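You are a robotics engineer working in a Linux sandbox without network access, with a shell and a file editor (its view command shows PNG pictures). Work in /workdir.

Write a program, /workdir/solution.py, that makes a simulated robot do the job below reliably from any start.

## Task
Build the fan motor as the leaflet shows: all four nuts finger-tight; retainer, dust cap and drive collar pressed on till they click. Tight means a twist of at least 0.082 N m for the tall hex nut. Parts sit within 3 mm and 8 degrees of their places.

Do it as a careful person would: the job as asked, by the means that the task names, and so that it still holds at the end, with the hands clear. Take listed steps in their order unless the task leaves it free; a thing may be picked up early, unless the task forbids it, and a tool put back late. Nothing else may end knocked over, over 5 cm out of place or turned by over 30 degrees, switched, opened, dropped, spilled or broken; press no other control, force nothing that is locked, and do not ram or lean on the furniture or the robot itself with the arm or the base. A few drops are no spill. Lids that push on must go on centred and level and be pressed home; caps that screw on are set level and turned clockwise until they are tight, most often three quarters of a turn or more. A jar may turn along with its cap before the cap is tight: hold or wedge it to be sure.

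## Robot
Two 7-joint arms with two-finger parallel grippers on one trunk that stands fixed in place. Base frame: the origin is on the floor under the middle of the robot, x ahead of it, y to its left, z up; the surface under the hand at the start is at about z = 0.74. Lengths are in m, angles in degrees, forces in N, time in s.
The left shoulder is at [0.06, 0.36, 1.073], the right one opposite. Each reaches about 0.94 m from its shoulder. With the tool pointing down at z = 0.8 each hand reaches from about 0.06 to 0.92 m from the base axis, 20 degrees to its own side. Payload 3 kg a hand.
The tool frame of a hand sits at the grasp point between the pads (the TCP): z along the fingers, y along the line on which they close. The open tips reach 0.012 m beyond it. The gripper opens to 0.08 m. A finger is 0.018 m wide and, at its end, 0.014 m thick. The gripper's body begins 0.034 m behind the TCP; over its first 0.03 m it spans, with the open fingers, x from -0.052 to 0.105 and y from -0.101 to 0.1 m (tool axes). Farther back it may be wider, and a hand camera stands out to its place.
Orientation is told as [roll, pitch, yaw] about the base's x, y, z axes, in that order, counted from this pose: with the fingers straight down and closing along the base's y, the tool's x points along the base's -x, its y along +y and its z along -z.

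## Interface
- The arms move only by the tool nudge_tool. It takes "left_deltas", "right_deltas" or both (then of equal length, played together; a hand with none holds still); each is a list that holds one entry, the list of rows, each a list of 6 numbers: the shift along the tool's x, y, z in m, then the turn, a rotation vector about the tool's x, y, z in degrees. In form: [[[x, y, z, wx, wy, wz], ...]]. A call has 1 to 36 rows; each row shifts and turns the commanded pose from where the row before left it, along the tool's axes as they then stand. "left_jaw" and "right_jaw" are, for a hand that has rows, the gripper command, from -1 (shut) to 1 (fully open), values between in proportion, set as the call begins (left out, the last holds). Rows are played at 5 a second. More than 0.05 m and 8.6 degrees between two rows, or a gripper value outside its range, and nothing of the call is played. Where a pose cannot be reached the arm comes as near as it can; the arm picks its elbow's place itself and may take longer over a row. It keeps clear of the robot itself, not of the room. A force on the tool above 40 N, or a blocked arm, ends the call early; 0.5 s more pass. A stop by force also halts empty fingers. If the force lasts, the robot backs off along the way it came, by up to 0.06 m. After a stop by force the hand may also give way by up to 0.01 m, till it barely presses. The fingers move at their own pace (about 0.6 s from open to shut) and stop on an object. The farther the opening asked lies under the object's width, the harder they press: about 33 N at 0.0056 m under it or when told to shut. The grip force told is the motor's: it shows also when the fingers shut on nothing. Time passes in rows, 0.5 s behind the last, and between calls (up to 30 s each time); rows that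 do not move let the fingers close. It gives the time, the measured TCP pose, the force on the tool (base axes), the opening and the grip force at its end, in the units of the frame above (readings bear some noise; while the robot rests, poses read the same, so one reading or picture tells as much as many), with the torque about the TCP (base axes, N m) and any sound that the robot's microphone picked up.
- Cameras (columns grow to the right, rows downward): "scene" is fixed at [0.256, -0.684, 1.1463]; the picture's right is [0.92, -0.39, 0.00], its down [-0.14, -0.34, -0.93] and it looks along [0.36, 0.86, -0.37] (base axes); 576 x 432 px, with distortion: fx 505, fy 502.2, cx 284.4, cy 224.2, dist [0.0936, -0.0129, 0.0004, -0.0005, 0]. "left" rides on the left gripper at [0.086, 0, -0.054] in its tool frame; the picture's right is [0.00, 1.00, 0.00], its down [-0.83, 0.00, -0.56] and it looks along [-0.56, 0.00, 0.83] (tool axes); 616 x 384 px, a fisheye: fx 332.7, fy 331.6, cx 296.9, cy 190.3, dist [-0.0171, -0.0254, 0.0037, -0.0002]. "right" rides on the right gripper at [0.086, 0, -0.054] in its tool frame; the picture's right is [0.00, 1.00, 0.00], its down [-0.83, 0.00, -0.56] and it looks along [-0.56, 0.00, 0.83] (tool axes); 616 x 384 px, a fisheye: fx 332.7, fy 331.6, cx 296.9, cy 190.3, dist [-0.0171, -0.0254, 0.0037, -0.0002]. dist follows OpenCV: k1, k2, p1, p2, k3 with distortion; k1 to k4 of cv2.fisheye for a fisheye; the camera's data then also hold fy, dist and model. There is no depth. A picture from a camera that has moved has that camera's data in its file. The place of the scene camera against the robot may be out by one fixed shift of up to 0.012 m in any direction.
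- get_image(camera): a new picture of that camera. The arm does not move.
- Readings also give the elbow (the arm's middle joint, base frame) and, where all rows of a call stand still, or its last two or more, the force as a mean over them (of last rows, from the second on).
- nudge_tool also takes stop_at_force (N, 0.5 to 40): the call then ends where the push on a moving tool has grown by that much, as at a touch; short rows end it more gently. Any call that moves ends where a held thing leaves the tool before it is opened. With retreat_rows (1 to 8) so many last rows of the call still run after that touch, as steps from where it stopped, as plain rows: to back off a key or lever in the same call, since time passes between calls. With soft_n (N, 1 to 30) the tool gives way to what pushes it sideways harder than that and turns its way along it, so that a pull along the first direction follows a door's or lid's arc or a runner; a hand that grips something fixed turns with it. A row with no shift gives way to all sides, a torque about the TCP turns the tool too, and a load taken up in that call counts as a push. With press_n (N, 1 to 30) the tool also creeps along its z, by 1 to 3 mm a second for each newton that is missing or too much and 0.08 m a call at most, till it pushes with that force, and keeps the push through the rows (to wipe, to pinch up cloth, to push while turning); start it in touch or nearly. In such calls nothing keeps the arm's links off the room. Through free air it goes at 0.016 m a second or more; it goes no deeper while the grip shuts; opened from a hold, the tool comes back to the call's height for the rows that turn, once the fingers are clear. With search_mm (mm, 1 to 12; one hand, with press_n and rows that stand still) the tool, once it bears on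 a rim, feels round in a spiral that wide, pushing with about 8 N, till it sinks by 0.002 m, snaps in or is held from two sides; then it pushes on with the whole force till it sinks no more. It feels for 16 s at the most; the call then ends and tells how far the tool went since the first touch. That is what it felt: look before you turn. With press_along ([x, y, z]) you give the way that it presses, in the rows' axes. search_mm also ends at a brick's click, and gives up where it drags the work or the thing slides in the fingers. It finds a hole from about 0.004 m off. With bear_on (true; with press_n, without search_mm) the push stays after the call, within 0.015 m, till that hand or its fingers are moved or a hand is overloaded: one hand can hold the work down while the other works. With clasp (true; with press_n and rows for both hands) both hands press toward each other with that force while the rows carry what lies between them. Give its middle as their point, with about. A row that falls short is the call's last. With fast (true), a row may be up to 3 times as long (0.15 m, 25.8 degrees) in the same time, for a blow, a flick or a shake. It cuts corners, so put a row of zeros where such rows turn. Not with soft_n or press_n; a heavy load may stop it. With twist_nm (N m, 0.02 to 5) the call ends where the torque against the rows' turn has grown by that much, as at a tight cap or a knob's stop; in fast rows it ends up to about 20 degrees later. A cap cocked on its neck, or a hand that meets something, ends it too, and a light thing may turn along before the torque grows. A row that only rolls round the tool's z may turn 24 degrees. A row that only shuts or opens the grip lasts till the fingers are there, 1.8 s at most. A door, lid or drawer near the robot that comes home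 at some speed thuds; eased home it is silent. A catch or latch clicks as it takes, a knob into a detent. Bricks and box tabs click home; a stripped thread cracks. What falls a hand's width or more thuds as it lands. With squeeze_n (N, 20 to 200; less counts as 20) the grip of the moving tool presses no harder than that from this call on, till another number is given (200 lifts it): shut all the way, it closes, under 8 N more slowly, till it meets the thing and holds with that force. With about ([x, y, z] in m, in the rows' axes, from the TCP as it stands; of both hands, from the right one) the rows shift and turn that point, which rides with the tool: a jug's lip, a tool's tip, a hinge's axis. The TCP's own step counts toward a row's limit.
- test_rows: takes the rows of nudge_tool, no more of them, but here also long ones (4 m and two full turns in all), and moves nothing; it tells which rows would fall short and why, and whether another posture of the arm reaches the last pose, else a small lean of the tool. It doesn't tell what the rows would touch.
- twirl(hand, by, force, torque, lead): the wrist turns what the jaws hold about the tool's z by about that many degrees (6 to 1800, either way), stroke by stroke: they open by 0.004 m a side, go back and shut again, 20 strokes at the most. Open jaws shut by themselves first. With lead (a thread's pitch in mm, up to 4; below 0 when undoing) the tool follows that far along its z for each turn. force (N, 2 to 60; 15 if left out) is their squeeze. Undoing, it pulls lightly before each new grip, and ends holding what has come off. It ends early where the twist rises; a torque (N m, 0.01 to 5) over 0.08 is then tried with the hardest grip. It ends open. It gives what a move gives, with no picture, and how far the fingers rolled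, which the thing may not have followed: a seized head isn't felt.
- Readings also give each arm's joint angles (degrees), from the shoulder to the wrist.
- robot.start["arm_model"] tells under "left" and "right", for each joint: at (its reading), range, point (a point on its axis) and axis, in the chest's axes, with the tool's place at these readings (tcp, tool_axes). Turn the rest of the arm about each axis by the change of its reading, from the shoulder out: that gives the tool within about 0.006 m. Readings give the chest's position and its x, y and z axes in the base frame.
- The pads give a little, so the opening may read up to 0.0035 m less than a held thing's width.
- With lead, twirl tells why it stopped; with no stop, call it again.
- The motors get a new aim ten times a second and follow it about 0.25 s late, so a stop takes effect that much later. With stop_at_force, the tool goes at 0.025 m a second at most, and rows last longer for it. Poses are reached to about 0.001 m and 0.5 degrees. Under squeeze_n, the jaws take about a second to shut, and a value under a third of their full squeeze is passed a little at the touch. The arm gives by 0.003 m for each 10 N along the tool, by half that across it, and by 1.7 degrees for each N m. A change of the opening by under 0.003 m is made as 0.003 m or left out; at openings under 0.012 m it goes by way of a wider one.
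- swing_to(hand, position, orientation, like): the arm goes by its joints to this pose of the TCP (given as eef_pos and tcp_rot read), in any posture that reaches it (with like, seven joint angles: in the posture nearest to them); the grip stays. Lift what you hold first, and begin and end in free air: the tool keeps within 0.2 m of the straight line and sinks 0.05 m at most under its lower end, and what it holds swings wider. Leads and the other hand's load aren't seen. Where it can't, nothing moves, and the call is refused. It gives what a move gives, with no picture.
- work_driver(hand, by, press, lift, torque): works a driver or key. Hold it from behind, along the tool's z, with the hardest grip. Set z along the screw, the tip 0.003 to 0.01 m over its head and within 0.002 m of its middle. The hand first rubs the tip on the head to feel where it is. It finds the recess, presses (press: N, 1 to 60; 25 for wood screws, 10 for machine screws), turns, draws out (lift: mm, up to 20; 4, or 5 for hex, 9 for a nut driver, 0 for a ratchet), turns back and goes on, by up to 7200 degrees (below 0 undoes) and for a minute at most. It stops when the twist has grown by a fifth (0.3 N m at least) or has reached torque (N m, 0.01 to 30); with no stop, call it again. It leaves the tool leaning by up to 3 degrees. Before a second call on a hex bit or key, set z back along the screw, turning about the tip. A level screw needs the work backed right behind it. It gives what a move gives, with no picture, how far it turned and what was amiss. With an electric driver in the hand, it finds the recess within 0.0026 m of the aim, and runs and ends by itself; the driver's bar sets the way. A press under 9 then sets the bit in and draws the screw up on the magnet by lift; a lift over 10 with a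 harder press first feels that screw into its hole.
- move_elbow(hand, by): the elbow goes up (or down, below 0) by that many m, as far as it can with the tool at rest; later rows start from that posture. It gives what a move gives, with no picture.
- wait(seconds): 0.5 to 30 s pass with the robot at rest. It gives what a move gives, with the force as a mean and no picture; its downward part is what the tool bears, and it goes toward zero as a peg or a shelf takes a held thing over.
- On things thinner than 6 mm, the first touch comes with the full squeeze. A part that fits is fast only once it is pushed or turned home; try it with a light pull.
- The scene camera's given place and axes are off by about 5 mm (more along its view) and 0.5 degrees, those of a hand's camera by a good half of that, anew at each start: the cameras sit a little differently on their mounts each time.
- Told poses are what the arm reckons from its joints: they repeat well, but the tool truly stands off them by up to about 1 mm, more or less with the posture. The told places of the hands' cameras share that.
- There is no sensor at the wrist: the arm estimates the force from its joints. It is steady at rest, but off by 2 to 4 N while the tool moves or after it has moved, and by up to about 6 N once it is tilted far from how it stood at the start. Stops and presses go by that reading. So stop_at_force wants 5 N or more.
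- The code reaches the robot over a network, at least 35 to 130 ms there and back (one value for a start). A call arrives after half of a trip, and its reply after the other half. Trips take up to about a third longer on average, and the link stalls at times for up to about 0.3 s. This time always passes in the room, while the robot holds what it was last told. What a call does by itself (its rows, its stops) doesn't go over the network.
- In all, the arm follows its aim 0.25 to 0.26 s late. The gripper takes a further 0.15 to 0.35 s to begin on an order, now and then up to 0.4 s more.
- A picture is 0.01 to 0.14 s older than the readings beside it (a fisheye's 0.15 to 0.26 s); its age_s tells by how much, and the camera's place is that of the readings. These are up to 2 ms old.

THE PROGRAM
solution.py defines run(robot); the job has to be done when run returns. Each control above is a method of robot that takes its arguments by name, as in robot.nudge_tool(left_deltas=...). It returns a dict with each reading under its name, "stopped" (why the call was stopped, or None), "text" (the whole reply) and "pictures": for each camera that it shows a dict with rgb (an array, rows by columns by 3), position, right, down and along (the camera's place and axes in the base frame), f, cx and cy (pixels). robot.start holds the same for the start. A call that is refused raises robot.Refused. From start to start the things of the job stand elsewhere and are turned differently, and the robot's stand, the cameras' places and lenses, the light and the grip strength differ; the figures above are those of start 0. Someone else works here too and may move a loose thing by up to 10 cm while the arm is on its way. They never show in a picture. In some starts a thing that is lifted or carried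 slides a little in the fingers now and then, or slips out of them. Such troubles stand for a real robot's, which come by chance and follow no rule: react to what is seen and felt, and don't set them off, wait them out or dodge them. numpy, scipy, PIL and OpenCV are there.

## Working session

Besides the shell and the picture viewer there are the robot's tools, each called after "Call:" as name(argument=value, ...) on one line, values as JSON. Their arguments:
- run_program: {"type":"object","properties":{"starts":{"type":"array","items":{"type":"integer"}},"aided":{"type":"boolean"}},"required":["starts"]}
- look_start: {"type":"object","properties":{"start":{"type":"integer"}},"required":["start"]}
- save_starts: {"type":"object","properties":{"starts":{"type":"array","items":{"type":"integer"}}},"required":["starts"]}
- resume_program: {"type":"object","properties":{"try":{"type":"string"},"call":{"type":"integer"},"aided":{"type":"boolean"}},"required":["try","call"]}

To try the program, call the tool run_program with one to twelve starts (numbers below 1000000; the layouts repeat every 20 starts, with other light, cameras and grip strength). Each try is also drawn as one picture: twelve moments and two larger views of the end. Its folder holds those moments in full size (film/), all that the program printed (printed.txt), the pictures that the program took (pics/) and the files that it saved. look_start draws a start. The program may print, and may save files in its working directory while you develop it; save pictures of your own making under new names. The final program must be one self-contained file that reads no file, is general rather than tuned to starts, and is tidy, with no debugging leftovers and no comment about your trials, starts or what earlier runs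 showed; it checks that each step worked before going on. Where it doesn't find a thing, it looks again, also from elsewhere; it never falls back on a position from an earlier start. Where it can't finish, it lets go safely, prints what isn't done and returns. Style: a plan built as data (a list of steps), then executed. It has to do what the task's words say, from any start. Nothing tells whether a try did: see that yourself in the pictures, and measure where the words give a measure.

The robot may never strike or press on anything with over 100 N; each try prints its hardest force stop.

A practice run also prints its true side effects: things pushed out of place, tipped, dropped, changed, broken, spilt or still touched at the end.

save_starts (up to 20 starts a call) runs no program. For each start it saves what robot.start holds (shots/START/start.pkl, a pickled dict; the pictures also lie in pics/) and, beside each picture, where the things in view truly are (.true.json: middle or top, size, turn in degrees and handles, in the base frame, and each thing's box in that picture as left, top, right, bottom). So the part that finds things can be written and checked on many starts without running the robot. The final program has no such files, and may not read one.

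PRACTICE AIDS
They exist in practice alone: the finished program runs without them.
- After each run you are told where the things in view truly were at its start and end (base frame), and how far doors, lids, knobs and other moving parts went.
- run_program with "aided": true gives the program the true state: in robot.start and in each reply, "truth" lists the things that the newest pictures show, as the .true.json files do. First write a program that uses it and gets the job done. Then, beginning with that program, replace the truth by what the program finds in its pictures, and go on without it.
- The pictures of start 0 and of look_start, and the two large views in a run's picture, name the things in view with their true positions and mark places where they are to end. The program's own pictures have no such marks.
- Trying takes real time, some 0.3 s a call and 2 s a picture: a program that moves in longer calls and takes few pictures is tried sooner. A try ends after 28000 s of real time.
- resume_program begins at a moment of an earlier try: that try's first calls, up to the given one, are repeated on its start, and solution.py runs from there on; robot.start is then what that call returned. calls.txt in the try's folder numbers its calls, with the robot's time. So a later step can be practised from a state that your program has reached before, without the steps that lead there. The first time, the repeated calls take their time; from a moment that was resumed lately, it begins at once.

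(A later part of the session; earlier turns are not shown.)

```bash
cd /workdir && cat src/f_room.py src/e_bench.py
```

```text
# ---------------------------------------------------------------- room for the hand, and ways to hold a part

def skin_points(x0, x1, y0, y1, z0, z1, step=5):
    """Points all over the faces of a box."""
    ticks = [np.linspace(a, b, int(abs(b - a) / step) + 2) for a, b in ((x0, x1), (y0, y1), (z0, z1))]
    points = np.stack(np.meshgrid(*ticks), -1).reshape(-1, 3)
    return points[((points == points.min(0)) | (points == points.max(0))).any(1)]


PALM = np.vstack([skin_points(*limits) for limits in (
    (-21, 21, -102, 102, -55, -34, 8), (-27, 27, -102, 102, -112, -55, 8), (-56, -20, -17, 17, -86, -45, 8),
    (78, 112, -15, 15, -92, -49, 8), (25, 85, -7, 7, -100, -70, 8), (-46, 46, -46, 46, -260, -115, 12))])


@lru_cache
def finger_points(opening):
    return np.vstack([skin_points(*np.c_[shape.corners.min(0), shape.corners.max(0)].ravel(), 4)
                      for shape in finger_shapes(opening)])


class Room:
    """How high the bench is built up everywhere, with the margins that fingers, palm and travel need.

    Unknown things are mapped generously; trim takes that many mm off them again.
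    """

    def __init__(self, fixed, bodies, trim=0):
        self.heights = cv2.erode(fixed, disc(trim))
        for body in bodies:
            for prism in body.prisms:
                corners = body.pose.out(prism.corners)
                stamp(self.heights, corners, corners[:, 2].max(), 3 if np.ptp(body.corners[:, 2]) > 100 else 0)
        self.for_fingers = cv2.dilate(self.heights, disc(2)) + 0.8
        self.for_palm = cv2.dilate(self.heights, disc(7)) + 5

    def gap(self, pose, opening):
        """How far the hand could sink from this pose."""
        clouds = (pose.out(finger_points(round(opening))), self.for_fingers), (pose.out(PALM), self.for_palm)
        return min((points[:, 2] - chart[cells(points)]).min() for points, chart in clouds)

    def hides(self, part, eye):
        foot = vec(*part.middle[:2], part.corners[:, 2].min())
        line = foot + np.outer(np.arange(6, 100, 2), unit(eye - foot))
        return (self.heights[cells(line)] > line[:, 2]).any()

    def travel_height(self, path, opening, load):
        """The height of the TCP at which hand and load pass well over everything along the path."""
        chart = cv2.dilate(self.heights, np.ones((41, 41), np.uint8)) + 16
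        cloud = np.vstack([PALM, finger_points(round(opening)), *([load.corners] if load else [])])
        clouds = [(pose.p[2], pose.out(cloud)) for pose in path]
        return max(z + (chart[cells(points)] - points[:, 2]).max() for z, points in clouds)


@dataclass
class Grasp:
    pose: Pose
    width: float
    opening: float
    proper: bool    # whether the part is then held as it has to be for fitting
    uprights: bool  # whether it can then be set down standing
    cost: float


def plumb_lean(load):
    """The lean of the tool at which the part held is upright."""
    return np.degrees(np.arctan2(load.pose.R[0, 2], -load.pose.R[2, 2]))


def held_by_ends(load):
    return abs(load.pose.R[1, 2]) > 0.7


def upright_leans(load):
    """The leans of the tool at which the part held can be let go on the mat and will stand, the safest first."""
    if held_by_ends(load):
        return []
    exact, spare = plumb_lean(load), 0 if load.name == "rotor" else 18 if load.radius < 6.5 else 27
    leans = []
    for lean in exact - np.sign(exact) * np.arange(0, min(spare, abs(exact)) + 1, 3):
        up = tool(0, lean)[2]
        floor, drop = (load.corners @ up).min(), 0.5 if load.name == "rotor" else 2.5
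        if (PALM @ up).min() > floor + 6 and (finger_points(0) @ up).min() > floor + 1 - drop:
            leans.append(lean)
    return leans


def pinches(part, proper):
    """The places to pinch a part: each a point, the width there, a yaw of the tool, and a line for the pads to cover."""
    kind, tilt, along = part.kind, part.pose.tilt, heading(part.pose.R[:, 2])
    if kind.period == 90 or proper and kind.period:
        yaws = part.pose.yaw + np.arange(0, 360, kind.period)
    else:
        yaws = np.arange(0, 360, 10) if tilt <= 4 else along + np.array([0, 180])
    holds = [(kind.tips + 4 if tilt < 60 else kind.middle, kind.width)]
    if part.name == "rotor" and tilt >= 60:
        holds = [(kind.middle, 2 * part.radius), (70, kind.width), (90, kind.width)]
    for (height, width), yaw in product(holds, yaws):
        prism = next(prism for prism in part.prisms[::-1] if abs(2 * prism.limits.min() - width) < 1)
        yield part.pose.out([0, 0, height]), width, yaw, part.pose.out(np.outer(np.arange(prism.z0, prism.z1, 0.25), UP))
    if part.name != "rotor" and kind.lying and tilt >= 60:  # by its ends
        face = part.middle + np.outer(np.arange(1 - kind.width / 2, kind.width / 2 - 1, 0.25), UP)
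        for yaw in along + np.array([-90, 90]):
            yield part.middle, part.prisms[0].z1 - part.prisms[0].z0, yaw, face


def grasps(part, room, proper, usable):
    """The ways to take a part that leave room for the hand: the proper ones, or else any that will move it."""
    kind, tilt = part.kind, part.pose.tilt
    if proper and tilt > 4:
        return
    leans, slides = ([0], [0]) if proper else (range(-30, 55, 5), (0, -3, 3, -6, 6))
    for (point, width, yaw, line), lean in product(pinches(part, proper), leans):
        R = tool(yaw, lean)
        middle = Pose(point - R @ (0, 0, 8), R)
        if not usable(middle) or room.gap(middle, width) < -16:
            continue
        for slide, play in product(slides, (14, 7)):
            opening, start = min(80.0, width + play + 2 * (part.name == "nut")), middle.moved(slide * tool(yaw)[:, 0])
            lift = max(0, -room.gap(start, opening) - 0.8 * (kind.tips < 1))  # for a thin part, the tips touch down
            pose = start.moved(vec(z=lift))
            load, axis = Part(part.name, pose.inverse() * part.pose), pose.into(line)
            depths = axis[(np.abs(axis[:, 0]) < 8.5) & (axis[:, 2] < TIP - 0.5) & (axis[:, 2] > -10), 2]
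            if len(depths) < 10 or depths.min() > TIP - 2.5 or proper and lift > 0.3 + max(0, -kind.tips):
                continue
            cost = (14 - play) / 2 + max(0, 4 - room.gap(pose.moved(vec(z=12)), opening + 6) / 3)
            choices = proper or len(upright_leans(load))
            if not proper:
                cost += abs(lean) / 6 + abs(slide) / 2 + 2 * max(0, depths.min() - 7) + max(0, 6 - len(depths) / 4)
                cost += -0.7 * choices if choices else 60
                cost += abs(wrap(yaw - part.pose.yaw, kind.period)) / 5 if kind.period and tilt <= 4 else 0
            yield Grasp(pose, width, opening, proper, bool(choices), cost)
            if tilt <= 4:
                break
# ---------------------------------------------------------------- the bench: what lies where

MAP_CORNER, MAP_SIZE = np.array([150.0, -700.0]), (950, 1500)  # maps have cells of 1 mm
MAT_THICKNESS, PEG_HEIGHT = 8.0, 7.8
WOOD = np.float32([0.48, -0.15])
SIZE_GROUPS = [["base"], ["stator", "bell"], ["rotor"], ["retainer", "cap"], ["felt ring", "washer", "collar"],
               ["bush", "spacer", "sleeve", "nut"]]


def cells(points):
    return tuple(np.clip(np.round(points[..., k] - MAP_CORNER[k]).astype(int), 0, MAP_SIZE[k] - 1) for k in (0, 1))


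def stamp(chart, points, value, margin=0):
    """Raise the chart to value wherever the outline of these points covers it."""
    hull = cv2.convexHull(np.int32(cells(points)[::-1]).T.copy())
    x, y, width, height = cv2.boundingRect(hull)
    left, top = max(x - margin, 0), max(y - margin, 0)
    window = chart[top:y + height + margin, left:x + width + margin]
    cover = cv2.dilate(cv2.fillConvexPoly(np.zeros(window.shape, np.uint8), hull - (left, top), 1), disc(margin)) > 0
    window[cover] = np.maximum(window[cover], value)


def patch_sizes(mask):
    """For each cell of a mask, the area of the patch that it belongs to."""
    _, labels, stats, _ = cv2.connectedComponentsWithStats(mask.astype(np.uint8))
    return stats[labels, cv2.CC_STAT_AREA] * (labels > 0)


def largest(mask, radius):
    """The largest patch of a mask, without what is too thin for this radius."""
    sizes = patch_sizes(cv2.morphologyEx(mask.astype(np.uint8), cv2.MORPH_OPEN, disc(radius)))
    return sizes == max(sizes.max(), 1)


def plan_view(views, images, z):
    """The views' images laid on level z as one map, the steepest view counting most; NaN where none sees it."""
    x, y = np.indices(MAP_SIZE)[:, ::5, ::5] + 2.0
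    points = np.dstack([x + MAP_CORNER[0], y + MAP_CORNER[1], np.full(x.shape, z)])
    total, weights = 0.0, 0.0
    for view, image in zip(views, images):
        pixels = view.project(points)
        clear = view.holds(pixels, 8) & (pixels[..., 1] < view.centre[1] + 0.25 * view.focal[1])
        weight = np.float32(clear * np.maximum(unit(view.camera.p - points)[..., 2], 0) ** 12)
        pixels, weight = (cv2.resize(chart, MAP_SIZE[::-1]) for chart in (np.float32(pixels), weight))
        total, weights = total + weight[..., None] * np.atleast_3d(sample(image, pixels)), weights + weight[..., None]
    return total / np.where(weights > 0, weights, np.nan)


def find_mat(views, z):
    """The middle of the mat's top with its long side along y, and its half sizes; None if it isn't in sight."""
    colours = plan_view(views, [view.colours for view in views], z)
    green = np.argwhere(largest((np.hypot(colours[..., 0], colours[..., 1]) < 0.2) & (colours[..., 2] > -0.9), 6))
    if len(green) < 50000:
        return None
    R = turn(z=wrap(cv2.minAreaRect(np.float32(green))[2], 90))
    limits = []
    for along in np.int32(np.round((green + MAP_CORNER) @ R[:2, :2])).T:
        counts = np.bincount(along - along.min())
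        limits.append(along.min() + np.flatnonzero(counts > np.median(counts) / 2)[[0, -1]])
    return Pose(R @ [*np.mean(limits, 1), z], R), np.ptp(limits, 1) / 2 + 0.5


def colour_match(views, part):
    """How well (0 to 1) the pictures show the part's colour where it should be."""
    shares = []
    for view in views:
        inside = view.cover([Body(part.prisms[:1], part.pose)]) > 0
        off = np.linalg.norm((view.colours[inside] - part.kind.colour) / (0.15, 0.15, 0.65), axis=1)
        shares.append(np.sum(off < 1) / (len(off) + 1))
    return min(1.0, np.mean(shares) / 0.12)


def fit_loose(views, part, others=()):
    """Fit a part that rests on the bench; give the share of its edges that is met."""
    if min(part.pose.tilt, abs(part.pose.tilt - part.kind.lying)) > 3:
        return fit(views, part, (4, 4, 2, 4, 4, 8), others, reaches=(5, 4, 3, 2, 1.5))
    resting = part.pose
    share = fit(views, part, (4, 4, 0.5, 0.02, 0.02, 8), others, reaches=(5, 4, 3, 2, 1.5))
    fit(views, part, (4, 4, 0.02, 0.02, 0.02, 8), others, reaches=(2, 1.5), guess=resting)
    return share


class Bench:
    """The mat, the loose parts, and a map of how high everything else stands."""

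    def __init__(self, mat, half):
        self.mat, self.half, self.parts = mat, half, []
        self.fixed = np.zeros(MAP_SIZE, np.float32)
        self.stale = True  # whether something is no longer where it was seen

    def remove(self, part):
        """Forget a part that was taken; a peg that it stood on stays."""
        self.parts.remove(part)
        if part.pose.tilt < 4 and part.pose.p[2] > self.mat.p[2] + PEG_HEIGHT / 2:
            stamp(self.fixed, part.pose.p[None], part.pose.p[2] + 12, 10)

    def inset(self, points):
        """How far inside the mat's edge these points lie."""
        return (self.half - np.abs(self.mat.into(points)[..., :2])).min(-1)

    def outward(self, point):
        """The heading from the mat toward its nearest edge."""
        local = self.mat.into(point)[:2]
        axis = (self.half - np.abs(local)).argmin()
        return heading(self.mat.R[:, axis] * np.sign(local[axis]))

    def oddness(self, views, lift):
        """Maps of how little each cell, at this lift above the mat, looks like mat or wood, and of the table."""
        colours = plan_view(views, [view.colours for view in views], self.mat.p[2] + lift)
        inset = self.inset(np.dstack([*(np.indices(MAP_SIZE) + MAP_CORNER[:, None, None]), np.zeros(MAP_SIZE)]))
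        chroma, light, edge = colours[..., :2], np.nan_to_num(colours[..., 2]), 5 + lift
        woody = np.clip(chroma @ WOOD / (WOOD @ WOOD), np.where(inset < -edge, 0.9, -0.15), np.where(inset > edge, 0.15, 1.1))
        odd = np.nan_to_num(np.linalg.norm(chroma - woody[..., None] * WOOD, axis=-1) / 0.16, nan=1)
        dark = cv2.morphologyEx(light, cv2.MORPH_BLACKHAT, np.ones((21, 21), np.uint8)) / 0.5 - 0.4
        odd = np.clip(np.maximum(odd, dark), 0, 1).astype(np.float32)
        top = np.argwhere(largest(odd < 0.5, 5))
        near, (right, left) = np.percentile(top[:, 0], 0.05), np.percentile(top[:, 1], [0.05, 99.95])
        table = np.zeros(MAP_SIZE, bool)
        table[int(near):, int(right):int(left) + 1] = True
        return odd * table, inset

    @staticmethod
    def spots(odd, name):
        """The likeliest places on the map for a part of this name."""
        prism = KINDS[name].prisms[0]
        radius, bore = prism.limits.max(), max([r for x, y, r in prism.holes if x == y == 0], default=0)
        distance = np.hypot(*(np.indices((2 * int(radius) + 13,) * 2) - int(radius) - 6))
        inner, outer = (distance >= bore) & (distance < radius), (distance > radius + 1) & (distance < radius + 6)
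        response, places = cv2.filter2D(odd, -1, np.float32(inner / inner.sum() - 0.8 * outer / outer.sum())), []
        while len(places) < 25 and response.max() > 0.25:
            i, j = np.unravel_index(response.argmax(), MAP_SIZE)
            cv2.circle(response, (int(j), int(i)), int(1.3 * radius + 2), 0, -1)
            places.append(MAP_CORNER + (i, j))
        return places

    def stances(self, name, spot, upright):
        """The poses in which a part might rest with its middle over this spot."""
        kind, point = KINDS[name], vec(*spot)
        inset, radius = self.inset(point), Part(name, Pose()).radius
        floors = [0.0] * bool(inset > -5) + [-MAT_THICKNESS] * bool(inset < 5)
        if upright:
            floors += [PEG_HEIGHT] * (name in ("washer", "bell"))
            turns = [turn(z=yaw) for yaw in np.arange(0, kind.period or 1, 10 if radius < 20 else 4)]
        elif name == "rotor":  # it rests on its body and on the far end of its shaft, either of which may be off the mat
            ways, floors = [turn(z=way) for way in range(0, 360, 8)], [0.0, -MAT_THICKNESS]
            turns = [way @ turn(y=kind.lying + 6.5 * (int(inset > 0) - int(self.inset(point + 77 * way[:, 0]) > 0))) for way in ways]
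        elif kind.lying:
            turns = [turn(z=self.outward(point) + way) @ turn(y=kind.lying) @ turn(z=30) for way in range(-90, 90, 15)]
        else:
            way, floors = self.outward(point), [-MAT_THICKNESS] * bool(abs(inset) < radius)
            turns = [turn(z=way) @ turn(y=tilt) @ turn(z=yaw) for yaw in np.arange(0, kind.period or 1, 10)
                     for tilt in np.degrees(np.arcsin(np.minimum(MAT_THICKNESS / radius / np.array([1.8, 1.4, 1.1]), 0.8)))]
        return [Part(name, Pose(R=R)).resting(spot, self.mat.p[2] + floor) for R in turns for floor in floors]

    def bears(self, part):
        """Whether the part could rest as it is: neither sunk in the mat nor afloat beside it."""
        heights, insets = part.corners[:, 2] - self.mat.p[2], self.inset(part.corners)
        return not ((heights < -4) & (insets > 4)).any() and (heights.min() < -4 or self.inset(part.middle) > -4)

    def try_part(self, views, name, spot, upright, eyes, lift=0.0, others=()):
        """The parts that fit the pictures best at this spot, on something of this lift."""
        point = vec(*spot, self.mat.p[2] + lift + KINDS[name].middle)
        views = [view for view in views if view.shows(point) and not any(body.hides(point[None], view.camera.p)[0] for body in others)]
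        views = sorted(views, key=lambda view: np.linalg.norm(view.camera.p - point))[:eyes]
        parts = [Part(name, pose.moved(lift * UP)) for pose in self.stances(name, spot, upright)]
        if not views or not parts or colour_match(views, parts[len(parts) // 2]) < 0.1:
            return []
        shifts = grid(6 + parts[0].radius / 10, 1)
        scores = [sweep(views[:2], part, shifts, others) for part in parts]
        parts = [parts[k] for k in np.argsort(scores)[-4:]]
        for part in parts:
            part.score = fit_loose(views, part, others) * colour_match(views, part) * self.bears(part)
        return parts

    def search_on(self, motor, views, name):
        """Look for a part that has fallen onto the motor, or right beside it."""
        heights, found = Room(np.full_like(self.fixed, self.mat.p[2]), [motor]).heights, []
        for spot in motor.pose.out([(x, y, 0) for x in range(-36, 37, 9) for y in range(-63, 64, 9)]):
            lift = heights[cells(spot)] - self.mat.p[2]
            for upright in (True, False) if lift < STUD_TOP - 2 else ():
                found += self.try_part(views, name, spot[:2], upright, 3, lift, [motor])
        found = [part for part in found if part.score > 0.55 and heights[cells(part.middle)] < part.middle[2]]
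        for part in found:  # the motor has many edges of its own, so two clear views have to agree
            clear = [view for view in views if len(view.outline(part, [motor])[0]) > 0.75 * len(part.edges(view.camera.p)[0])]
            shares = [fit([view], part, [0.01] * 6, [motor], reaches=(1.5,)) * colour_match([view], part) for view in clear]
            part.score = sorted([0, 0, *shares])[-2]
        log('on motor', name, [(round(p.score, 2), motor.pose.into(p.middle).round().tolist(), round(p.pose.tilt)) for p in sorted(found, key=lambda p: -p.score)[:12:3]])  #DBG
        self.parts += sorted((part for part in found if part.score > 0.6), key=lambda part: part.score)[-1:]

    def survey(self, views, wanted, known=(), eyes=3):
        """Find the wanted parts (a count for each name); whatever else stands out is an obstacle."""
        (low, inset), (high, _) = self.oddness(views, 6), self.oddness(views, 30)
        wanted, taken, self.parts, self.stale = dict(wanted), np.zeros(MAP_SIZE, np.float32), [], False
        for body in known:
            stamp(taken, body.corners, 1, 4)
        near, clutter = inset > -170, patch_sizes((low > 0.55) & (inset < -20)) > 6000
        for group in SIZE_GROUPS:
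            found = []
            for upright, enough in ((True, 0.72), (False, 0.4)):
                for name in (name for name in group if wanted.get(name)):
                    chart = (high if upright and KINDS[name].middle > 20 else low) * (1 - taken) * near
                    spots = self.spots(chart if upright or name == "rotor" else chart * ~clutter, name)
                    found += [part for spot in spots for part in self.try_part(views, name, spot, upright, eyes)]
                for part in sorted(found, key=lambda part: -part.score):
                    spot = cells(part.middle)
                    if part.score > max(enough, 0.58 * clutter[spot]) and wanted[part.name] and not taken[spot]:
                        wanted[part.name] -= 1
                        self.parts.append(part)
                        for prism in part.prisms:
                            stamp(taken, part.pose.out(prism.corners), 1, 4 if part.radius < 15 else 8)
        explained = plan_view(views, [view.cover([*known, *self.parts], 3) for view in views], self.mat.p[2] + 6)[..., 0] > 0.1
        rest = cv2.dilate(cv2.morphologyEx(np.uint8((low > 0.55) & ~explained), cv2.MORPH_OPEN, disc(1)), disc(2))
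        rest |= cv2.morphologyEx(np.uint8(patch_sizes(rest) > 20000), cv2.MORPH_CLOSE, disc(20))  # what parts hide of a big thing
        slopes = np.minimum(8 + 2.2 * cv2.distanceTransform(rest, cv2.DIST_L2, 5), np.where(patch_sizes(rest) < 4000, 26, 280))
        self.fixed = np.float32(self.mat.p[2] - MAT_THICKNESS * (inset < -1) + rest * slopes)
```

```bash
cd /workdir && cat src/h_fitter.py
```

```text
# ---------------------------------------------------------------- the work

MAT_LEVEL = 748.0  # about; the cameras measure it
HOVER = 137.0  # the height of the TCP above the mat for a look at the motor
HOME_GAP = 2.8  # how far above its seat a part may seem to be
SURVEY_YAWS = (0, 50, -50)
MOUNT_PLAY = (3, 3, 3, 0.3, 0.3, 0.3)  # how far a hand's camera may be off its told place
PECKS = [(0, 0), (-0.7, 0), (0.7, 0), (0, 0.7), (0, -0.7), *circle(1.3, 8)]
NUT_STROKE = 0.8 / 6  # how far a sixth of a turn takes a nut down
NUT_FREE_STROKES = 32  # so many leave a nut still loose
NUT_OPENING, NUT_TIPS, NUT_SINK, NUT_SQUEEZE = 21, 73.0, 6.8, 28


class Fitter:
    def __init__(self, robot):
        self.hands = [Hand(robot, name) for name in ("left", "right")]
        self.bench = self.motor = None
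        self.strays = set()  # the names of the parts that have gone missing on their way

    # ------------------------------------------------------------ moving about

    def room(self, without=None, trim=0):
        return Room(self.bench.fixed, [self.motor.body, *(part for part in self.bench.parts if part is not without)], trim)

    def make_way(self, hand):
        """Send the other hand home."""
        for other in self.hands:
            if other is not hand and np.linalg.norm(other.aim.p - other.home.p) > 30:
                self.travel(other, other.home)

    def reaches(self, hand, pose):
        self.make_way(hand)
        return hand.reaches(pose)

    @staticmethod
    def go_freely(hand, *goals, **options):
        if not hand.go(*goals, **options):
            raise Trouble(f"the {hand.name} arm was stopped on its way: {hand.reply['stopped']}")

    def cross(self, hand, goal, opening=None):
        """Go up and across till the hand is over the goal."""
        start, turned = hand.aim, np.abs(np.subtract(hand.angles(hand.aim), hand.angles(goal))).max()
        count = int(max(np.linalg.norm((goal.p - start.p)[:2]) / 30, turned / 7.5)) + 1
        path = [hand.between(start, goal, share) for share in np.linspace(0, 1, count + 1)]
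        if self.motor:
            height = self.room().travel_height(path, max(hand.opening, opening or 0), hand.load)
        else:
            height = MAT_LEVEL + 140
        path = [Pose([*pose.p[:2], max(height, pose.p[2])], pose.R) for pose in path]
        if path[0].p[2] > start.p[2] + 1:
            self.go_freely(hand, path[0], pace=20)
        self.go_freely(hand, *path[1:], pace=45, opening=opening)

    def travel(self, hand, goal, opening=None):
        """Go up, across and down to the goal, once the other hand is out of the way."""
        if goal is not hand.home:
            self.make_way(hand)
        self.cross(hand, goal, opening)
        if hand.twisted or np.linalg.norm((hand.pose.p - goal.p)[:2]) > 6:
            log('UNTWIST', hand.name, hand.read('joint angles'), hand.pose.p - goal.p)  #DBG
            self.cross(hand, hand.home)
            hand.untwist()
            self.cross(hand, goal)
            log('untwisted', hand.read('joint angles'), hand.pose.p - goal.p)  #DBG
        self.go_freely(hand, goal, pace=20, rest=2)
        if np.linalg.norm(hand.pose.p - goal.p) > 1.3:
            hand.take_stock()
            hand.go(goal, rest=2)

    def clear_height(self, hand):
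        """How high above the mat the TCP has to be for the hand and its load to clear the motor."""
        return self.motor.top + 12 + (hand.load.pose.p[2] if hand.load else TIP)

    def rise(self, hand, height):
        """Go straight up till the TCP is this high above the mat."""
        hand.shift(vec(z=max(0, self.bench.mat.p[2] + height - hand.aim.p[2])), pace=10, rest=3)

    # ------------------------------------------------------------ finding things

    def find_bench(self):
        views = []
        for ahead, height in ((470, 1050), (380, 1100), (580, 1100)):
            for hand in self.hands:
                self.travel(hand, Pose([ahead, 50 + 200 * hand.side, height], tool(0)), opening=20)
                views.append(hand.look())
                hand.mat_colour = views[-1].greenest()
            mat = find_mat(views, MAT_LEVEL)
            if mat:
                self.bench = Bench(*mat)
                return
        raise Trouble("the mat is not in sight")

    def photograph(self, yaw):
        """Pictures from all over the mat."""
        mat, (deep, wide), views = self.bench.mat, self.bench.half, []
        for hand in sorted(self.hands, key=lambda hand: -np.linalg.norm(hand.aim.p - hand.home.p)):
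            lanes = [y for y in np.linspace(50 - wide, wide - 50, 5) if (mat.out([0, y, 0])[1] > 0) == (hand.side > 0)]
            for k, y in enumerate(sorted(lanes, key=lambda y: y * hand.side)):
                for x, lean in ((90, 20), (200, 10), (290, 0))[::-1 if k % 2 else 1]:
                    self.travel(hand, Pose(mat.out([x - deep, y, 152]), tool(yaw, lean)), opening=20)
                    views.append(hand.look())
        return views

    def calibrate(self, hand, part):
        """Learn how the camera sits on the hand, and where the part truly is, by looking at it from all sides."""
        bearing, views, places = heading(part.pose.p - hand.shoulder), [], []
        for twist, lean, height in ((0, 0, 152), (95, 0, 112), (95, 25, 117), (0, -20, 122), (0, 0, 112), (-95, 0, 112), (-95, 25, 117)):
            goal = Pose([*part.pose.p[:2], MAT_LEVEL + height], tool(bearing + twist, lean))
            if views:
                hand.go(hand.between(hand.aim, goal, 0.5), goal, rest=3)
            else:
                self.travel(hand, goal)
            views.append(hand.look())
            seen = Part(part.name, part.pose)
            sweep(views[-1:], seen, grid(16, 1))
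            fit(views[-1:], seen, (8, 8, 8, 0.05, 0.05, 3), reaches=(8, 6, 4, 3, 2))
            places.append(seen.pose.p)
        equations = np.vstack([np.c_[np.eye(3), -view.tcp.R] for view in views])
        place, shift = np.linalg.lstsq(equations, np.concatenate(places), rcond=None)[0].reshape(2, 3)
        part.pose, hand.mount = Pose(place, turn(z=seen.pose.yaw)), hand.mount.moved(shift)
        share = fit(views, part, (20, 20, 20, 0.2, 0.2, 5), reaches=(8, 6, 4, 3, 2, 1.5, 1.5), mount=MOUNT_PLAY)
        log('calibrate', hand.name, part.name, round(share, 2), ps(part.pose), shift, ps(hand.told_mount.inverse() * hand.mount))  #DBG
        if share < 0.5:
            raise Trouble(f"the {hand.name} camera can't make out the {part.name}")
        return views, Part(part.name, part.pose)

    @staticmethod
    def agree_on_level(calibrations):
        """The level of the mat. A camera's height is the weakest part of its calibration, so both are set to that level."""
        lifts = [PEG_HEIGHT * (part.pose.p[2] > MAT_LEVEL + PEG_HEIGHT / 2) for _, part in calibrations]
        level = np.median([MAT_LEVEL, *(part.pose.p[2] - lift for (_, part), lift in zip(calibrations, lifts))])
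        for (views, part), lift in zip(calibrations, lifts):
            resting = Pose([*part.pose.p[:2], level + lift], part.pose.R)
            fit(views, part, (20, 20, 0.005, 0.2, 0.2, 5), guess=resting, mount=MOUNT_PLAY)
            log('level', level, ps(part.pose), ps(views[0].hand.told_mount.inverse() * views[0].hand.mount))  #DBG
        return level

    def prepare(self):
        """Find the mat and the base, calibrate the cameras, and find the parts."""
        self.find_bench()
        views = []
        for yaw in SURVEY_YAWS:
            views += self.photograph(yaw)
            self.bench = Bench(*(find_mat(views, MAT_LEVEL) or (self.bench.mat, self.bench.half)))
            self.bench.survey(views, {"base": 1, "bell": 1}, eyes=1)
            landmarks = self.bench.parts
            if landmarks and landmarks[0].name == "base":
                break
        else:
            raise Trouble("the base is not in sight")
        base, calibrations = landmarks[0], []
        for hand in sorted(self.hands, key=lambda hand: -np.linalg.norm(base.pose.p - hand.shoulder)):
            near = np.linalg.norm((base.pose.p - hand.shoulder)[:2]) < 760
            calibrations.append(self.calibrate(hand, base if near else landmarks[-1]))
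        level = self.agree_on_level(calibrations)
        self.motor = Motor(Pose([*base.pose.p[:2], level], turn(z=wrap(base.pose.yaw, 180))))
        self.bench = Bench(*find_mat(views, level))
        self.take_inventory(views)

    def close_views(self, point):
        """Pictures of a place from close by and from several sides."""
        hand, room, views = min(self.hands, key=lambda hand: np.linalg.norm(point - hand.shoulder)), self.room(), []
        bearing = heading(point - hand.shoulder)
        for twist in (-70, 0, 70):
            for lean, short in ((0, 0), (-25, 40), (-30, 90)):
                pose = Pose(point + turn(z=bearing) @ (-short, 0, 60), tool(bearing + twist, lean))
                pose = pose.moved(vec(z=max(0, 15 - room.gap(pose, 40))))
                if hand.may_reach(pose) and self.reaches(hand, pose):
                    self.travel(hand, pose.moved(vec(z=35)), opening=40)
                    hand.go(pose, pace=5, rest=3, stop_at_force=10)
                    views.append(hand.look())
                    break
        return views

    def take_inventory(self, views):
        """Find the parts that are still needed; those that are tipped, unclear or on the mat's edge get a closer look."""
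        wanted, visited = self.motor.wanted, []
        self.bench.survey(views, wanted, [self.motor.body])
        for _ in range(3):
            doubtful = [part for part in self.bench.parts
                        if (part.pose.tilt > 2 or part.score < 0.6 or abs(self.bench.inset(part.middle)) < part.radius)
                        and all(np.linalg.norm(part.middle - place) > 25 for place in visited)]
            if not doubtful:
                break
            log('doubtful', [(p.name, p.middle.round().tolist(), round(p.pose.tilt), round(heading(p.pose.R[:, 2])), round(p.score, 2)) for p in doubtful])  #DBG
            visited += [part.middle for part in doubtful]
            views = views + [view for part in doubtful for view in self.close_views(part.middle)]
            self.bench.survey(views, wanted, [self.motor.body])
            log('after', [(p.name, p.middle.round().tolist(), round(p.pose.tilt), round(heading(p.pose.R[:, 2])), round(p.score, 2)) for p in self.bench.parts if min(np.linalg.norm(p.middle - v) for v in visited) < 25])  #DBG
        log('inventory', wanted - Counter(p.name for p in self.bench.parts), '; '.join('%s %d,%d,%d /%d %.2f' % (p.name, *p.middle.round(), p.pose.tilt, p.score) for p in self.bench.parts)); keep('survey', (views, self.bench, self.motor))  #DBG

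    def short_of(self, step):
        """Whether fewer parts of the step's kind are known than are still needed."""
        return sum(part.name == step.name and part.score > 0.55 for part in self.bench.parts) < self.motor.wanted[step.name]

    def search_motor(self, step):
        views = [view for y in (-44, 44) for view in self.close_views(self.motor.pose.out([0, y, 20]))]
        self.bench.search_on(self.motor.body, views, step.name)
        keep('onmotor', (views, self.bench, self.motor))  #DBG

    # ------------------------------------------------------------ taking and putting down

    def fitting_yaw(self, hand, step):
        """The tool's yaw for a step; for a nut, the one at which a stroke begins. None if the hand can't do it."""
        stand = self.motor.stand
        if step.finish == "screw":
            spoke = wrap(stand.yaw + heading(step.at), 180)
            strokes = [(spoke + half + 30, spoke + half - 30) for half in (0, 180)]
        else:
            strokes = [(wrap(stand.yaw, 90),)]
        for yaws in strokes:
            if all(hand.may_reach(Pose(stand.out([*step.at, 60]), tool(yaw)), 778, 153) for yaw in yaws):
                return yaws[0] + wrap(self.motor.pose.yaw - stand.yaw)
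        return None

    def fitters(self, step):
        return [hand for hand in self.hands if self.fitting_yaw(hand, step) is not None]

    def ways_to_take(self, part, step, proper, trim=0):
        """Pairs of hand and grasp, the best first."""
        hands, room, motor, ways = self.fitters(step) if proper else self.hands, self.room(part, trim), self.motor.body, []

        def usable(pose):
            eye = pose.out(hands[0].mount.p) + vec(z=55)
            return any(hand.may_reach(pose) for hand in hands) and not motor.hides(part.middle[None], eye, -5)[0]

        for grasp in grasps(part, room, proper, usable):
            for hand in (hand for hand in hands if hand.may_reach(grasp.pose)):
                effort = abs(hand.angles(grasp.pose)[0]) / 50 + max(0, hand.stretch(grasp.pose) - 740) / 15
                effort += 10 * room.hides(part, grasp.pose.out(hand.mount.p))
                ways.append((grasp.cost + effort + np.linalg.norm(hand.aim.p - part.pose.p) / 300, hand, grasp))
        return [(hand, grasp) for _, hand, grasp in sorted(ways, key=lambda way: way[0])]

    def choose(self, step):
        """A part for the step with a hand and a grasp for it. Parts near the motor go first, while it is low."""
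        parts = [part for part in self.bench.parts if part.name == step.name]
        parts.sort(key=lambda part: (part.score < 0.55, np.linalg.norm(part.pose.p - self.motor.pose.p)))
        for trim, part, proper in product((0, 2, 4), parts, (True, False)):
            for hand, grasp in self.ways_to_take(part, step, proper, trim)[:25]:
                if self.reaches(hand, grasp.pose):
                    return part, hand, grasp
        return None

    def fetch(self, step):
        """The hand that then holds a part for the step, upright and in the proper grasp."""
        survey_yaws = iter(2 * SURVEY_YAWS)
        for _ in range(12):
            if step.name in self.strays and self.short_of(step):
                self.search_motor(step)
            choice = self.choose(step)
            if choice:
                part, hand, grasp = choice
                log('CHOICE', part.name, part.middle, round(part.pose.tilt), hand.name, np.round(hand.angles(grasp.pose)), grasp.proper, round(grasp.cost, 1))  #DBG
                self.pick(hand, part, grasp)
                if hand.load and grasp.proper and hand.steady:
                    return hand
                if hand.load:
                    self.put_down(hand, step)
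            if not choice or self.bench.stale:
                yaw = next(survey_yaws, None)
                if yaw is None:
                    break
                self.take_inventory(self.photograph(yaw))
        raise Trouble(f"no {step.name} could be taken")

    def pick(self, hand, part, grasp):
        """Take the part, if it is still where it was seen."""
        def followed():
            spin = rotvec(part.pose.R @ planned.pose.R.T)[2] * (part.kind.period > 0 or part.pose.tilt > 4)
            return Pose(part.middle + turn(z=spin) @ (grasp.pose.p - planned.middle), turn(z=spin) @ grasp.pose.R)
< truncated lines 271-348 >
... + 10))
                if lift < 3:
                    yield pose.moved(vec(z=lift)), part
                    if leans and leans[0] < 45:
                        break

    def put_down(self, hand, step):
        """Set the load down where it is easier to take, standing if the hand can turn it so far; else where it came from."""
        for pose, part in islice(self.places_to_put(hand, step), 60):
            if hand.reaches(pose):
                ways = self.ways_to_take(part, step, proper=part.pose.tilt < 4)
                if any(grasp.uprights and (taker is not hand or hand.reaches(grasp.pose)) for taker, grasp in ways[:4]):
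                    break
        else:
            pose, part = hand.origin
        log('PUT', part.middle, round(part.pose.tilt), np.round(hand.angles(pose)))  #DBG
        self.travel(hand, pose.moved(vec(z=22)))
        if hand.go(pose.moved(vec(z=5)), pace=2.5, stop_at_force=6):
            hand.go(pose.moved(vec(z=-1)), pace=0.7, rest=1, stop_at_force=5)
        self.let_go(hand, 12)
        hand.shift(vec(z=40), pace=8)
        self.bench.parts.append(part)

    # ------------------------------------------------------------ putting a part on the motor

    def over(self, hand, step, at, height):
        """The pose of the hand that has the load's foot at this place of the motor."""
        yaw = self.fitting_yaw(hand, step)
        if hand.load.kind.period == 90:
            yaw -= wrap(Pose(R=tool(yaw) @ hand.load.pose.R).yaw - yaw, 90)
        return Pose(self.motor.pose.out([*at, height]) - tool(yaw) @ hand.load.pose.p, tool(yaw))

    def foot(self, hand):
        return self.motor.pose.into(hand.carried.pose.p)

    def see_motor(self, hand):
        """A picture that shows the motor. If it has been moved, the hand follows it."""
        last, place = self.motor.pose, self.motor.pose.inverse() * hand.aim
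        place.p[2] = max(place.p[2], self.clear_height(hand))
        for back in (20, 80, None):
            view = hand.look()
            if self.motor.locate(view, hand.carrying):
                return view
            show('no motor', view, [self.motor.body])  #DBG
            if back:
                self.motor.pose = last
                self.travel(hand, (last * place).moved(back * hand.aim.R[:, 0] + 90 * UP))
                self.bench.stale |= self.motor.search(hand.look(), hand.carrying)
                self.travel(hand, self.motor.pose * place)
        raise Trouble("the motor is not in sight")

    def peck(self, hand, step, at, gate, offsets):
        """Try the part gently on an opening, at one offset after the other; give the place where it sank in, or None."""
        for offset in offsets:
            hand.settle(self.over(hand, step, np.add(at, offset), gate + 1.5))
            start = hand.aim
            hand.shift(vec(z=gate - 4 - self.foot(hand)[2]), pace=0.7, rest=2)
            log('peck', gate, np.array(offset), self.foot(hand) - [*at, gate], hand.force)  #DBG
            if self.foot(hand)[2] < gate - 2.5:
                return np.add(at, offset)
            hand.go(start, pace=1.5)
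        return None

    def onto_shaft(self, hand, step, height):
        """Thread the load on the shaft; give the place of the shaft's top, or None if it won't go on."""
        for attempt in range(5):
            view = self.see_motor(hand)
            if not self.check_load(hand, view):
                return None
            top = self.motor.find_shaft(view, [hand.carried])
            if top is not None:
                hand.go(self.over(hand, step, top[:2], SHAFT_TOP + 5), pace=10)
                if self.peck(hand, step, top[:2], SHAFT_TOP, PECKS[3 * max(0, attempt - 1):][:3]) is not None:
                    return top
            hand.go(self.over(hand, step, (0, 0), height + 6 * (top is None)), pace=10, rest=3)
        return None

    def insert(self, hand, step):
        """Take the load down onto the motor as far as the hand has to; tell whether it got there."""
        shadow = hand.load.prisms[0].limits.min() + 7
        height = self.motor.top + max(12, step.on_shaft * 70 * shadow / (86 - shadow))
        at = step.at
        self.travel(hand, self.over(hand, step, at, height))
        if step.on_shaft:
            top = self.onto_shaft(hand, step, height)
            if top is None:
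                return False
            if self.motor.has("bell"):
                at = np.clip(top[:2] * step.seat / SHAFT_TOP, -0.6, 0.6)
        elif self.check_load(hand, self.see_motor(hand)):
            hand.settle(self.over(hand, step, at, height - 5), tolerance=0.5, tries=2)
        else:
            return False
        for gate in step.gates:
            if self.foot(hand)[2] > gate + 5:
                hand.go(self.over(hand, step, at, gate + 4), pace=2 if step.on_shaft else 5, rest=2, stop_at_force=9)
                if not self.check_load(hand, self.see_motor(hand)) or self.foot(hand)[2] > gate + 6:
                    return False
            at = self.peck(hand, step, at, gate, PECKS)
            if at is None:
                return False
        last = step.drop or step.seat
        if self.foot(hand)[2] > last + 9:
            hand.go(self.over(hand, step, at, last + 7), pace=2.5, stop_at_force=9)
        for _ in range(3):
            hand.go(self.over(hand, step, at, step.drop or step.seat - 2), pace=0.8, rest=1, stop_at_force=6)
            log('lowered', self.foot(hand) - [*step.at, last], hand.force, bool(hand.reply['stopped']))  #DBG
            if self.foot(hand)[2] < last + {"": 1.5, "click": 3.5, "screw": 6.5}[step.finish]:
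                break
        return True

    @staticmethod
    def bear_down(hand, force, unloaded):
        """Press straight down in small steps, yielding sideways, till the force is reached or something clicks."""
        for _ in range(12):
            push = hand.force - unloaded
            if push[2] > force or hand.clicked:
                break
            hand.shift(vec(*0.17 * push[:2], -np.clip(0.35 * (force - push[2]), 1, 2.3)), pace=0.9, rest=2)

    @staticmethod
    def ease(hand):
        hand.go(Pose(hand.pose.p, hand.aim.R), pace=2.5, rest=1)

    def let_go(self, hand, play):
        self.ease(hand)
        hand.load = None
        hand.jaws(min(80, hand.width + play))

    def hover(self, hand, step, aside=(0, 0)):
        """Bring the empty hand over the step's place."""
        R = tool(self.fitting_yaw(hand, step))
        self.travel(hand, Pose(self.motor.pose.out([*step.at, HOVER]) + R @ vec(*aside), R))

    def inspect(self, hand, step):
        """How far above its seat the step's part rests; None if it can't be made out there from any side."""
        self.rise(hand, HOVER)
        for aside in (None, (-18, 25), (-18, -25)):
            if aside:
                self.hover(hand, step, aside)
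            part = self.motor.find_part(self.see_motor(hand), step)
            if part:
                return self.motor.pose.into(part.pose.p)[2] - step.seat
        return None

    def push_home(self, hand, step, gap, force):
        """Press the part down with the fingertips, astride the shaft or the stud."""
        top = max(step.seat + gap + max(prism.z1 for prism in KINDS[step.name].prisms), self.motor.top - 42)
        R = tool(self.fitting_yaw(hand, step))
        above = Pose(self.motor.pose.out([*step.at, top + TIP + 2]), R)
        hand.jaws(10.5 if self.motor.has("rotor") else 0)
        hand.settle(Pose([*above.p[:2], hand.aim.p[2]], R))
        if hand.go(above, pace=4, rest=2, stop_at_force=9):
            self.bear_down(hand, force, hand.force)
        self.ease(hand)

    # ------------------------------------------------------------ nuts

    @staticmethod
    def stroke(hand, angle, sink):
        """Turn the nut, bearing on it by `sink` mm so that the motor stays put, and go back for the next sixth of a turn.

        Tell whether the nut is tight: it then cams the jaws apart.
        """
        tight = False
        if sink:
            hand.go(rest=5, opening=0, squeeze_n=NUT_SQUEEZE)
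            width = hand.opening
            hand.shift(-sink * UP, pace=1.7)
            for _ in range(2):
                hand.roll(angle / 2)
                tight = hand.opening > width + 0.6
                log('stroke', round(angle), width, hand.opening, hand.force, hand.read('moment')[2], hand.read('finger_force'), tight)  #DBG
                if tight:
                    hand.roll(-6)
                    break
            hand.shift(sink * UP, pace=1.7)
        else:
            hand.roll(angle, wait=3, opening=0)
        hand.roll(0 if tight else -60, wait=3, opening=NUT_OPENING, squeeze_n=200)
        return tight

    def screw(self, hand, step):
        """Run the nut down and tighten it, a sixth of a turn at a time, as the shaft leaves no room for more."""
        if globals().get('NOSCREW'): return True  #DBG
        strokes = 0
        hand.jaws(NUT_OPENING)
        while strokes < 2 * NUT_FREE_STROKES:
            hand.go(Pose(self.motor.pose.out([*step.at, NUT_TIPS + TIP]), tool(self.fitting_yaw(hand, step))), rest=2)
            nut, yaw = self.motor.find_part(self.see_motor(hand), step), self.fitting_yaw(hand, step)
            if nut is None:
                return False
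            gap, lag = self.motor.pose.into(nut.pose.p)[2] - step.seat, (yaw - nut.pose.yaw + 6) % 60 - 6
            hand.settle(Pose([*nut.pose.p[:2], self.motor.floor + NUT_TIPS + TIP], tool(yaw - lag)), tolerance=0.4, tries=2)
            free = min(11, NUT_FREE_STROKES - strokes, int((gap - 0.5) / NUT_STROKE))
            log('NUT', strokes, round(gap, 2), round(lag, 1), free)  #DBG
            for sink in [2.4] if strokes == 0 else [0] * free if free > 1 else [NUT_SINK] * 3:
                tight, strokes, lag = self.stroke(hand, 60 - lag, sink), strokes + 1, 0
                if tight: log('TIGHT', strokes)  #DBG
                if tight and gap < HOME_GAP:
                    return True
                if tight:  # it caught on something on its way down, so look at it again
                    break
        return False

    # ------------------------------------------------------------ a step of the leaflet

    def set_on(self, step):
        """Fetch a part and set it on the motor; give the hand that did it, or None if the part had to be put down again."""
        hand = self.fetch(step)
        if not self.insert(hand, step):
            self.rise(hand, self.clear_height(hand))
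            self.put_down(hand, step)
            return None
        if step.finish == "click":
            self.bear_down(hand, 33, hand.force * (1, 1, 0))
            log('pressed', self.foot(hand), hand.force, hand.clicked)  #DBG
        self.let_go(hand, 7)
        return hand

    def take_off(self, hand, step):
        """Lift off a ring that sits cocked on its bush, and put it down."""
        ring, width = Part(step.name, self.motor.part(step).pose.moved(vec(z=step.gates[-1] - 3 - step.seat))), KINDS[step.name].width
        self.hover(hand, step)
        hand.jaws(width + 12)
        grip = Pose(ring.pose.p + TIP * UP, hand.aim.R)
        if hand.go(grip.moved(vec(z=3)), pace=4, rest=1, stop_at_force=9):
            hand.settle(grip)
            hand.load, hand.width = Part(step.name, hand.pose.inverse() * ring.pose), width
            hand.jaws(width - 2.2)
            hand.shift(vec(z=self.motor.top - step.seat), pace=2.5)
            self.rise(hand, HOVER + 15)
            self.check_load(hand, hand.look())
            self.put_down(hand, step)

    def left_the_bench(self, step, attempt):
        """Look the bench over afresh; tell whether a part for the step is missing from it."""
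        self.take_inventory(self.photograph(SURVEY_YAWS[attempt % 3]))
        self.strays.add(step.name)
        return self.short_of(step)

    def carry_out(self, step):
        cocked = False
        for attempt in range(12 if self.fitters(step) else 0):
            for one in self.hands:
                one.clicked = False
            try:
                hand = self.take_off(hand, step) if cocked else self.set_on(step)
            except Dropped as slip:
                above = np.linalg.norm(self.motor.pose.into(slip.part.pose.p)[:2] - step.at) < 12
                hand = self.fitters(step)[0] if self.left_the_bench(step, attempt) and above else None
                if hand:  # the part may have fallen into its place
                    self.hover(hand, step)
            if hand is None:
                cocked = False
                continue
            tight = step.finish != "screw" or self.screw(hand, step)
            gap = self.inspect(hand, step)
            if globals().get('NOSCREW') and step.name == 'nut' and gap: gap = 0  #DBG
            if gap is None:
                cocked = self.left_the_bench(step, attempt) and step.name == "felt ring" and not cocked
                continue
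            if not tight:
                raise Trouble("a nut could not be tightened")
            if gap > 1.8 or step.finish == "click" and not hand.clicked:
                self.push_home(hand, step, gap, 33 if step.finish == "click" else 8)
                gap = self.inspect(hand, step)
            if gap is None or gap > HOME_GAP:
                raise Trouble(f"the {step.name} does not go home")
            if step.finish == "click" and not hand.clicked:
                print(f"The {step.name} sits home, but no click was heard.")
            self.motor.built.append(step)
            return
        raise Trouble(f"the {step.name} could not be put on")

    def stand_clear(self):
        """Put down whatever is held and take both hands away."""
        for hand in sorted(self.hands, key=lambda hand: hand.load is None):
            with suppress(Trouble, hand.robot.Refused):
                if hand.load:
                    self.rise(hand, self.clear_height(hand))
                    self.put_down(hand, PLAN[len(self.motor.built)])
            with suppress(Trouble, hand.robot.Refused):
                self.travel(hand, hand.home)


def run(robot):
    fitter = Fitter(robot)
    try:
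        fitter.prepare()
        for step in PLAN:
            if [s is step for s in PLAN].index(True) < len(fitter.motor.built): continue  #DBG
            if len(fitter.motor.built) >= globals().get('UNTIL', 99): break  #DBG
            log('STEP', step.name, robot.n, max(h.reply['t'] for h in fitter.hands), time.strftime('%H:%M:%S')); checkpoint(fitter)  #DBG
            fitter.carry_out(step)
        print("The motor is built.")
    except Exception as trouble:  # whatever it is, the hands have to let go and leave
        import traceback; log(traceback.format_exc())  #DBG
        done = len(fitter.motor.built) if fitter.motor else 0
        print(f"Stopped: {trouble}. Not done: {', '.join(step.name for step in PLAN[done:])}.")
    fitter.stand_clear()
```

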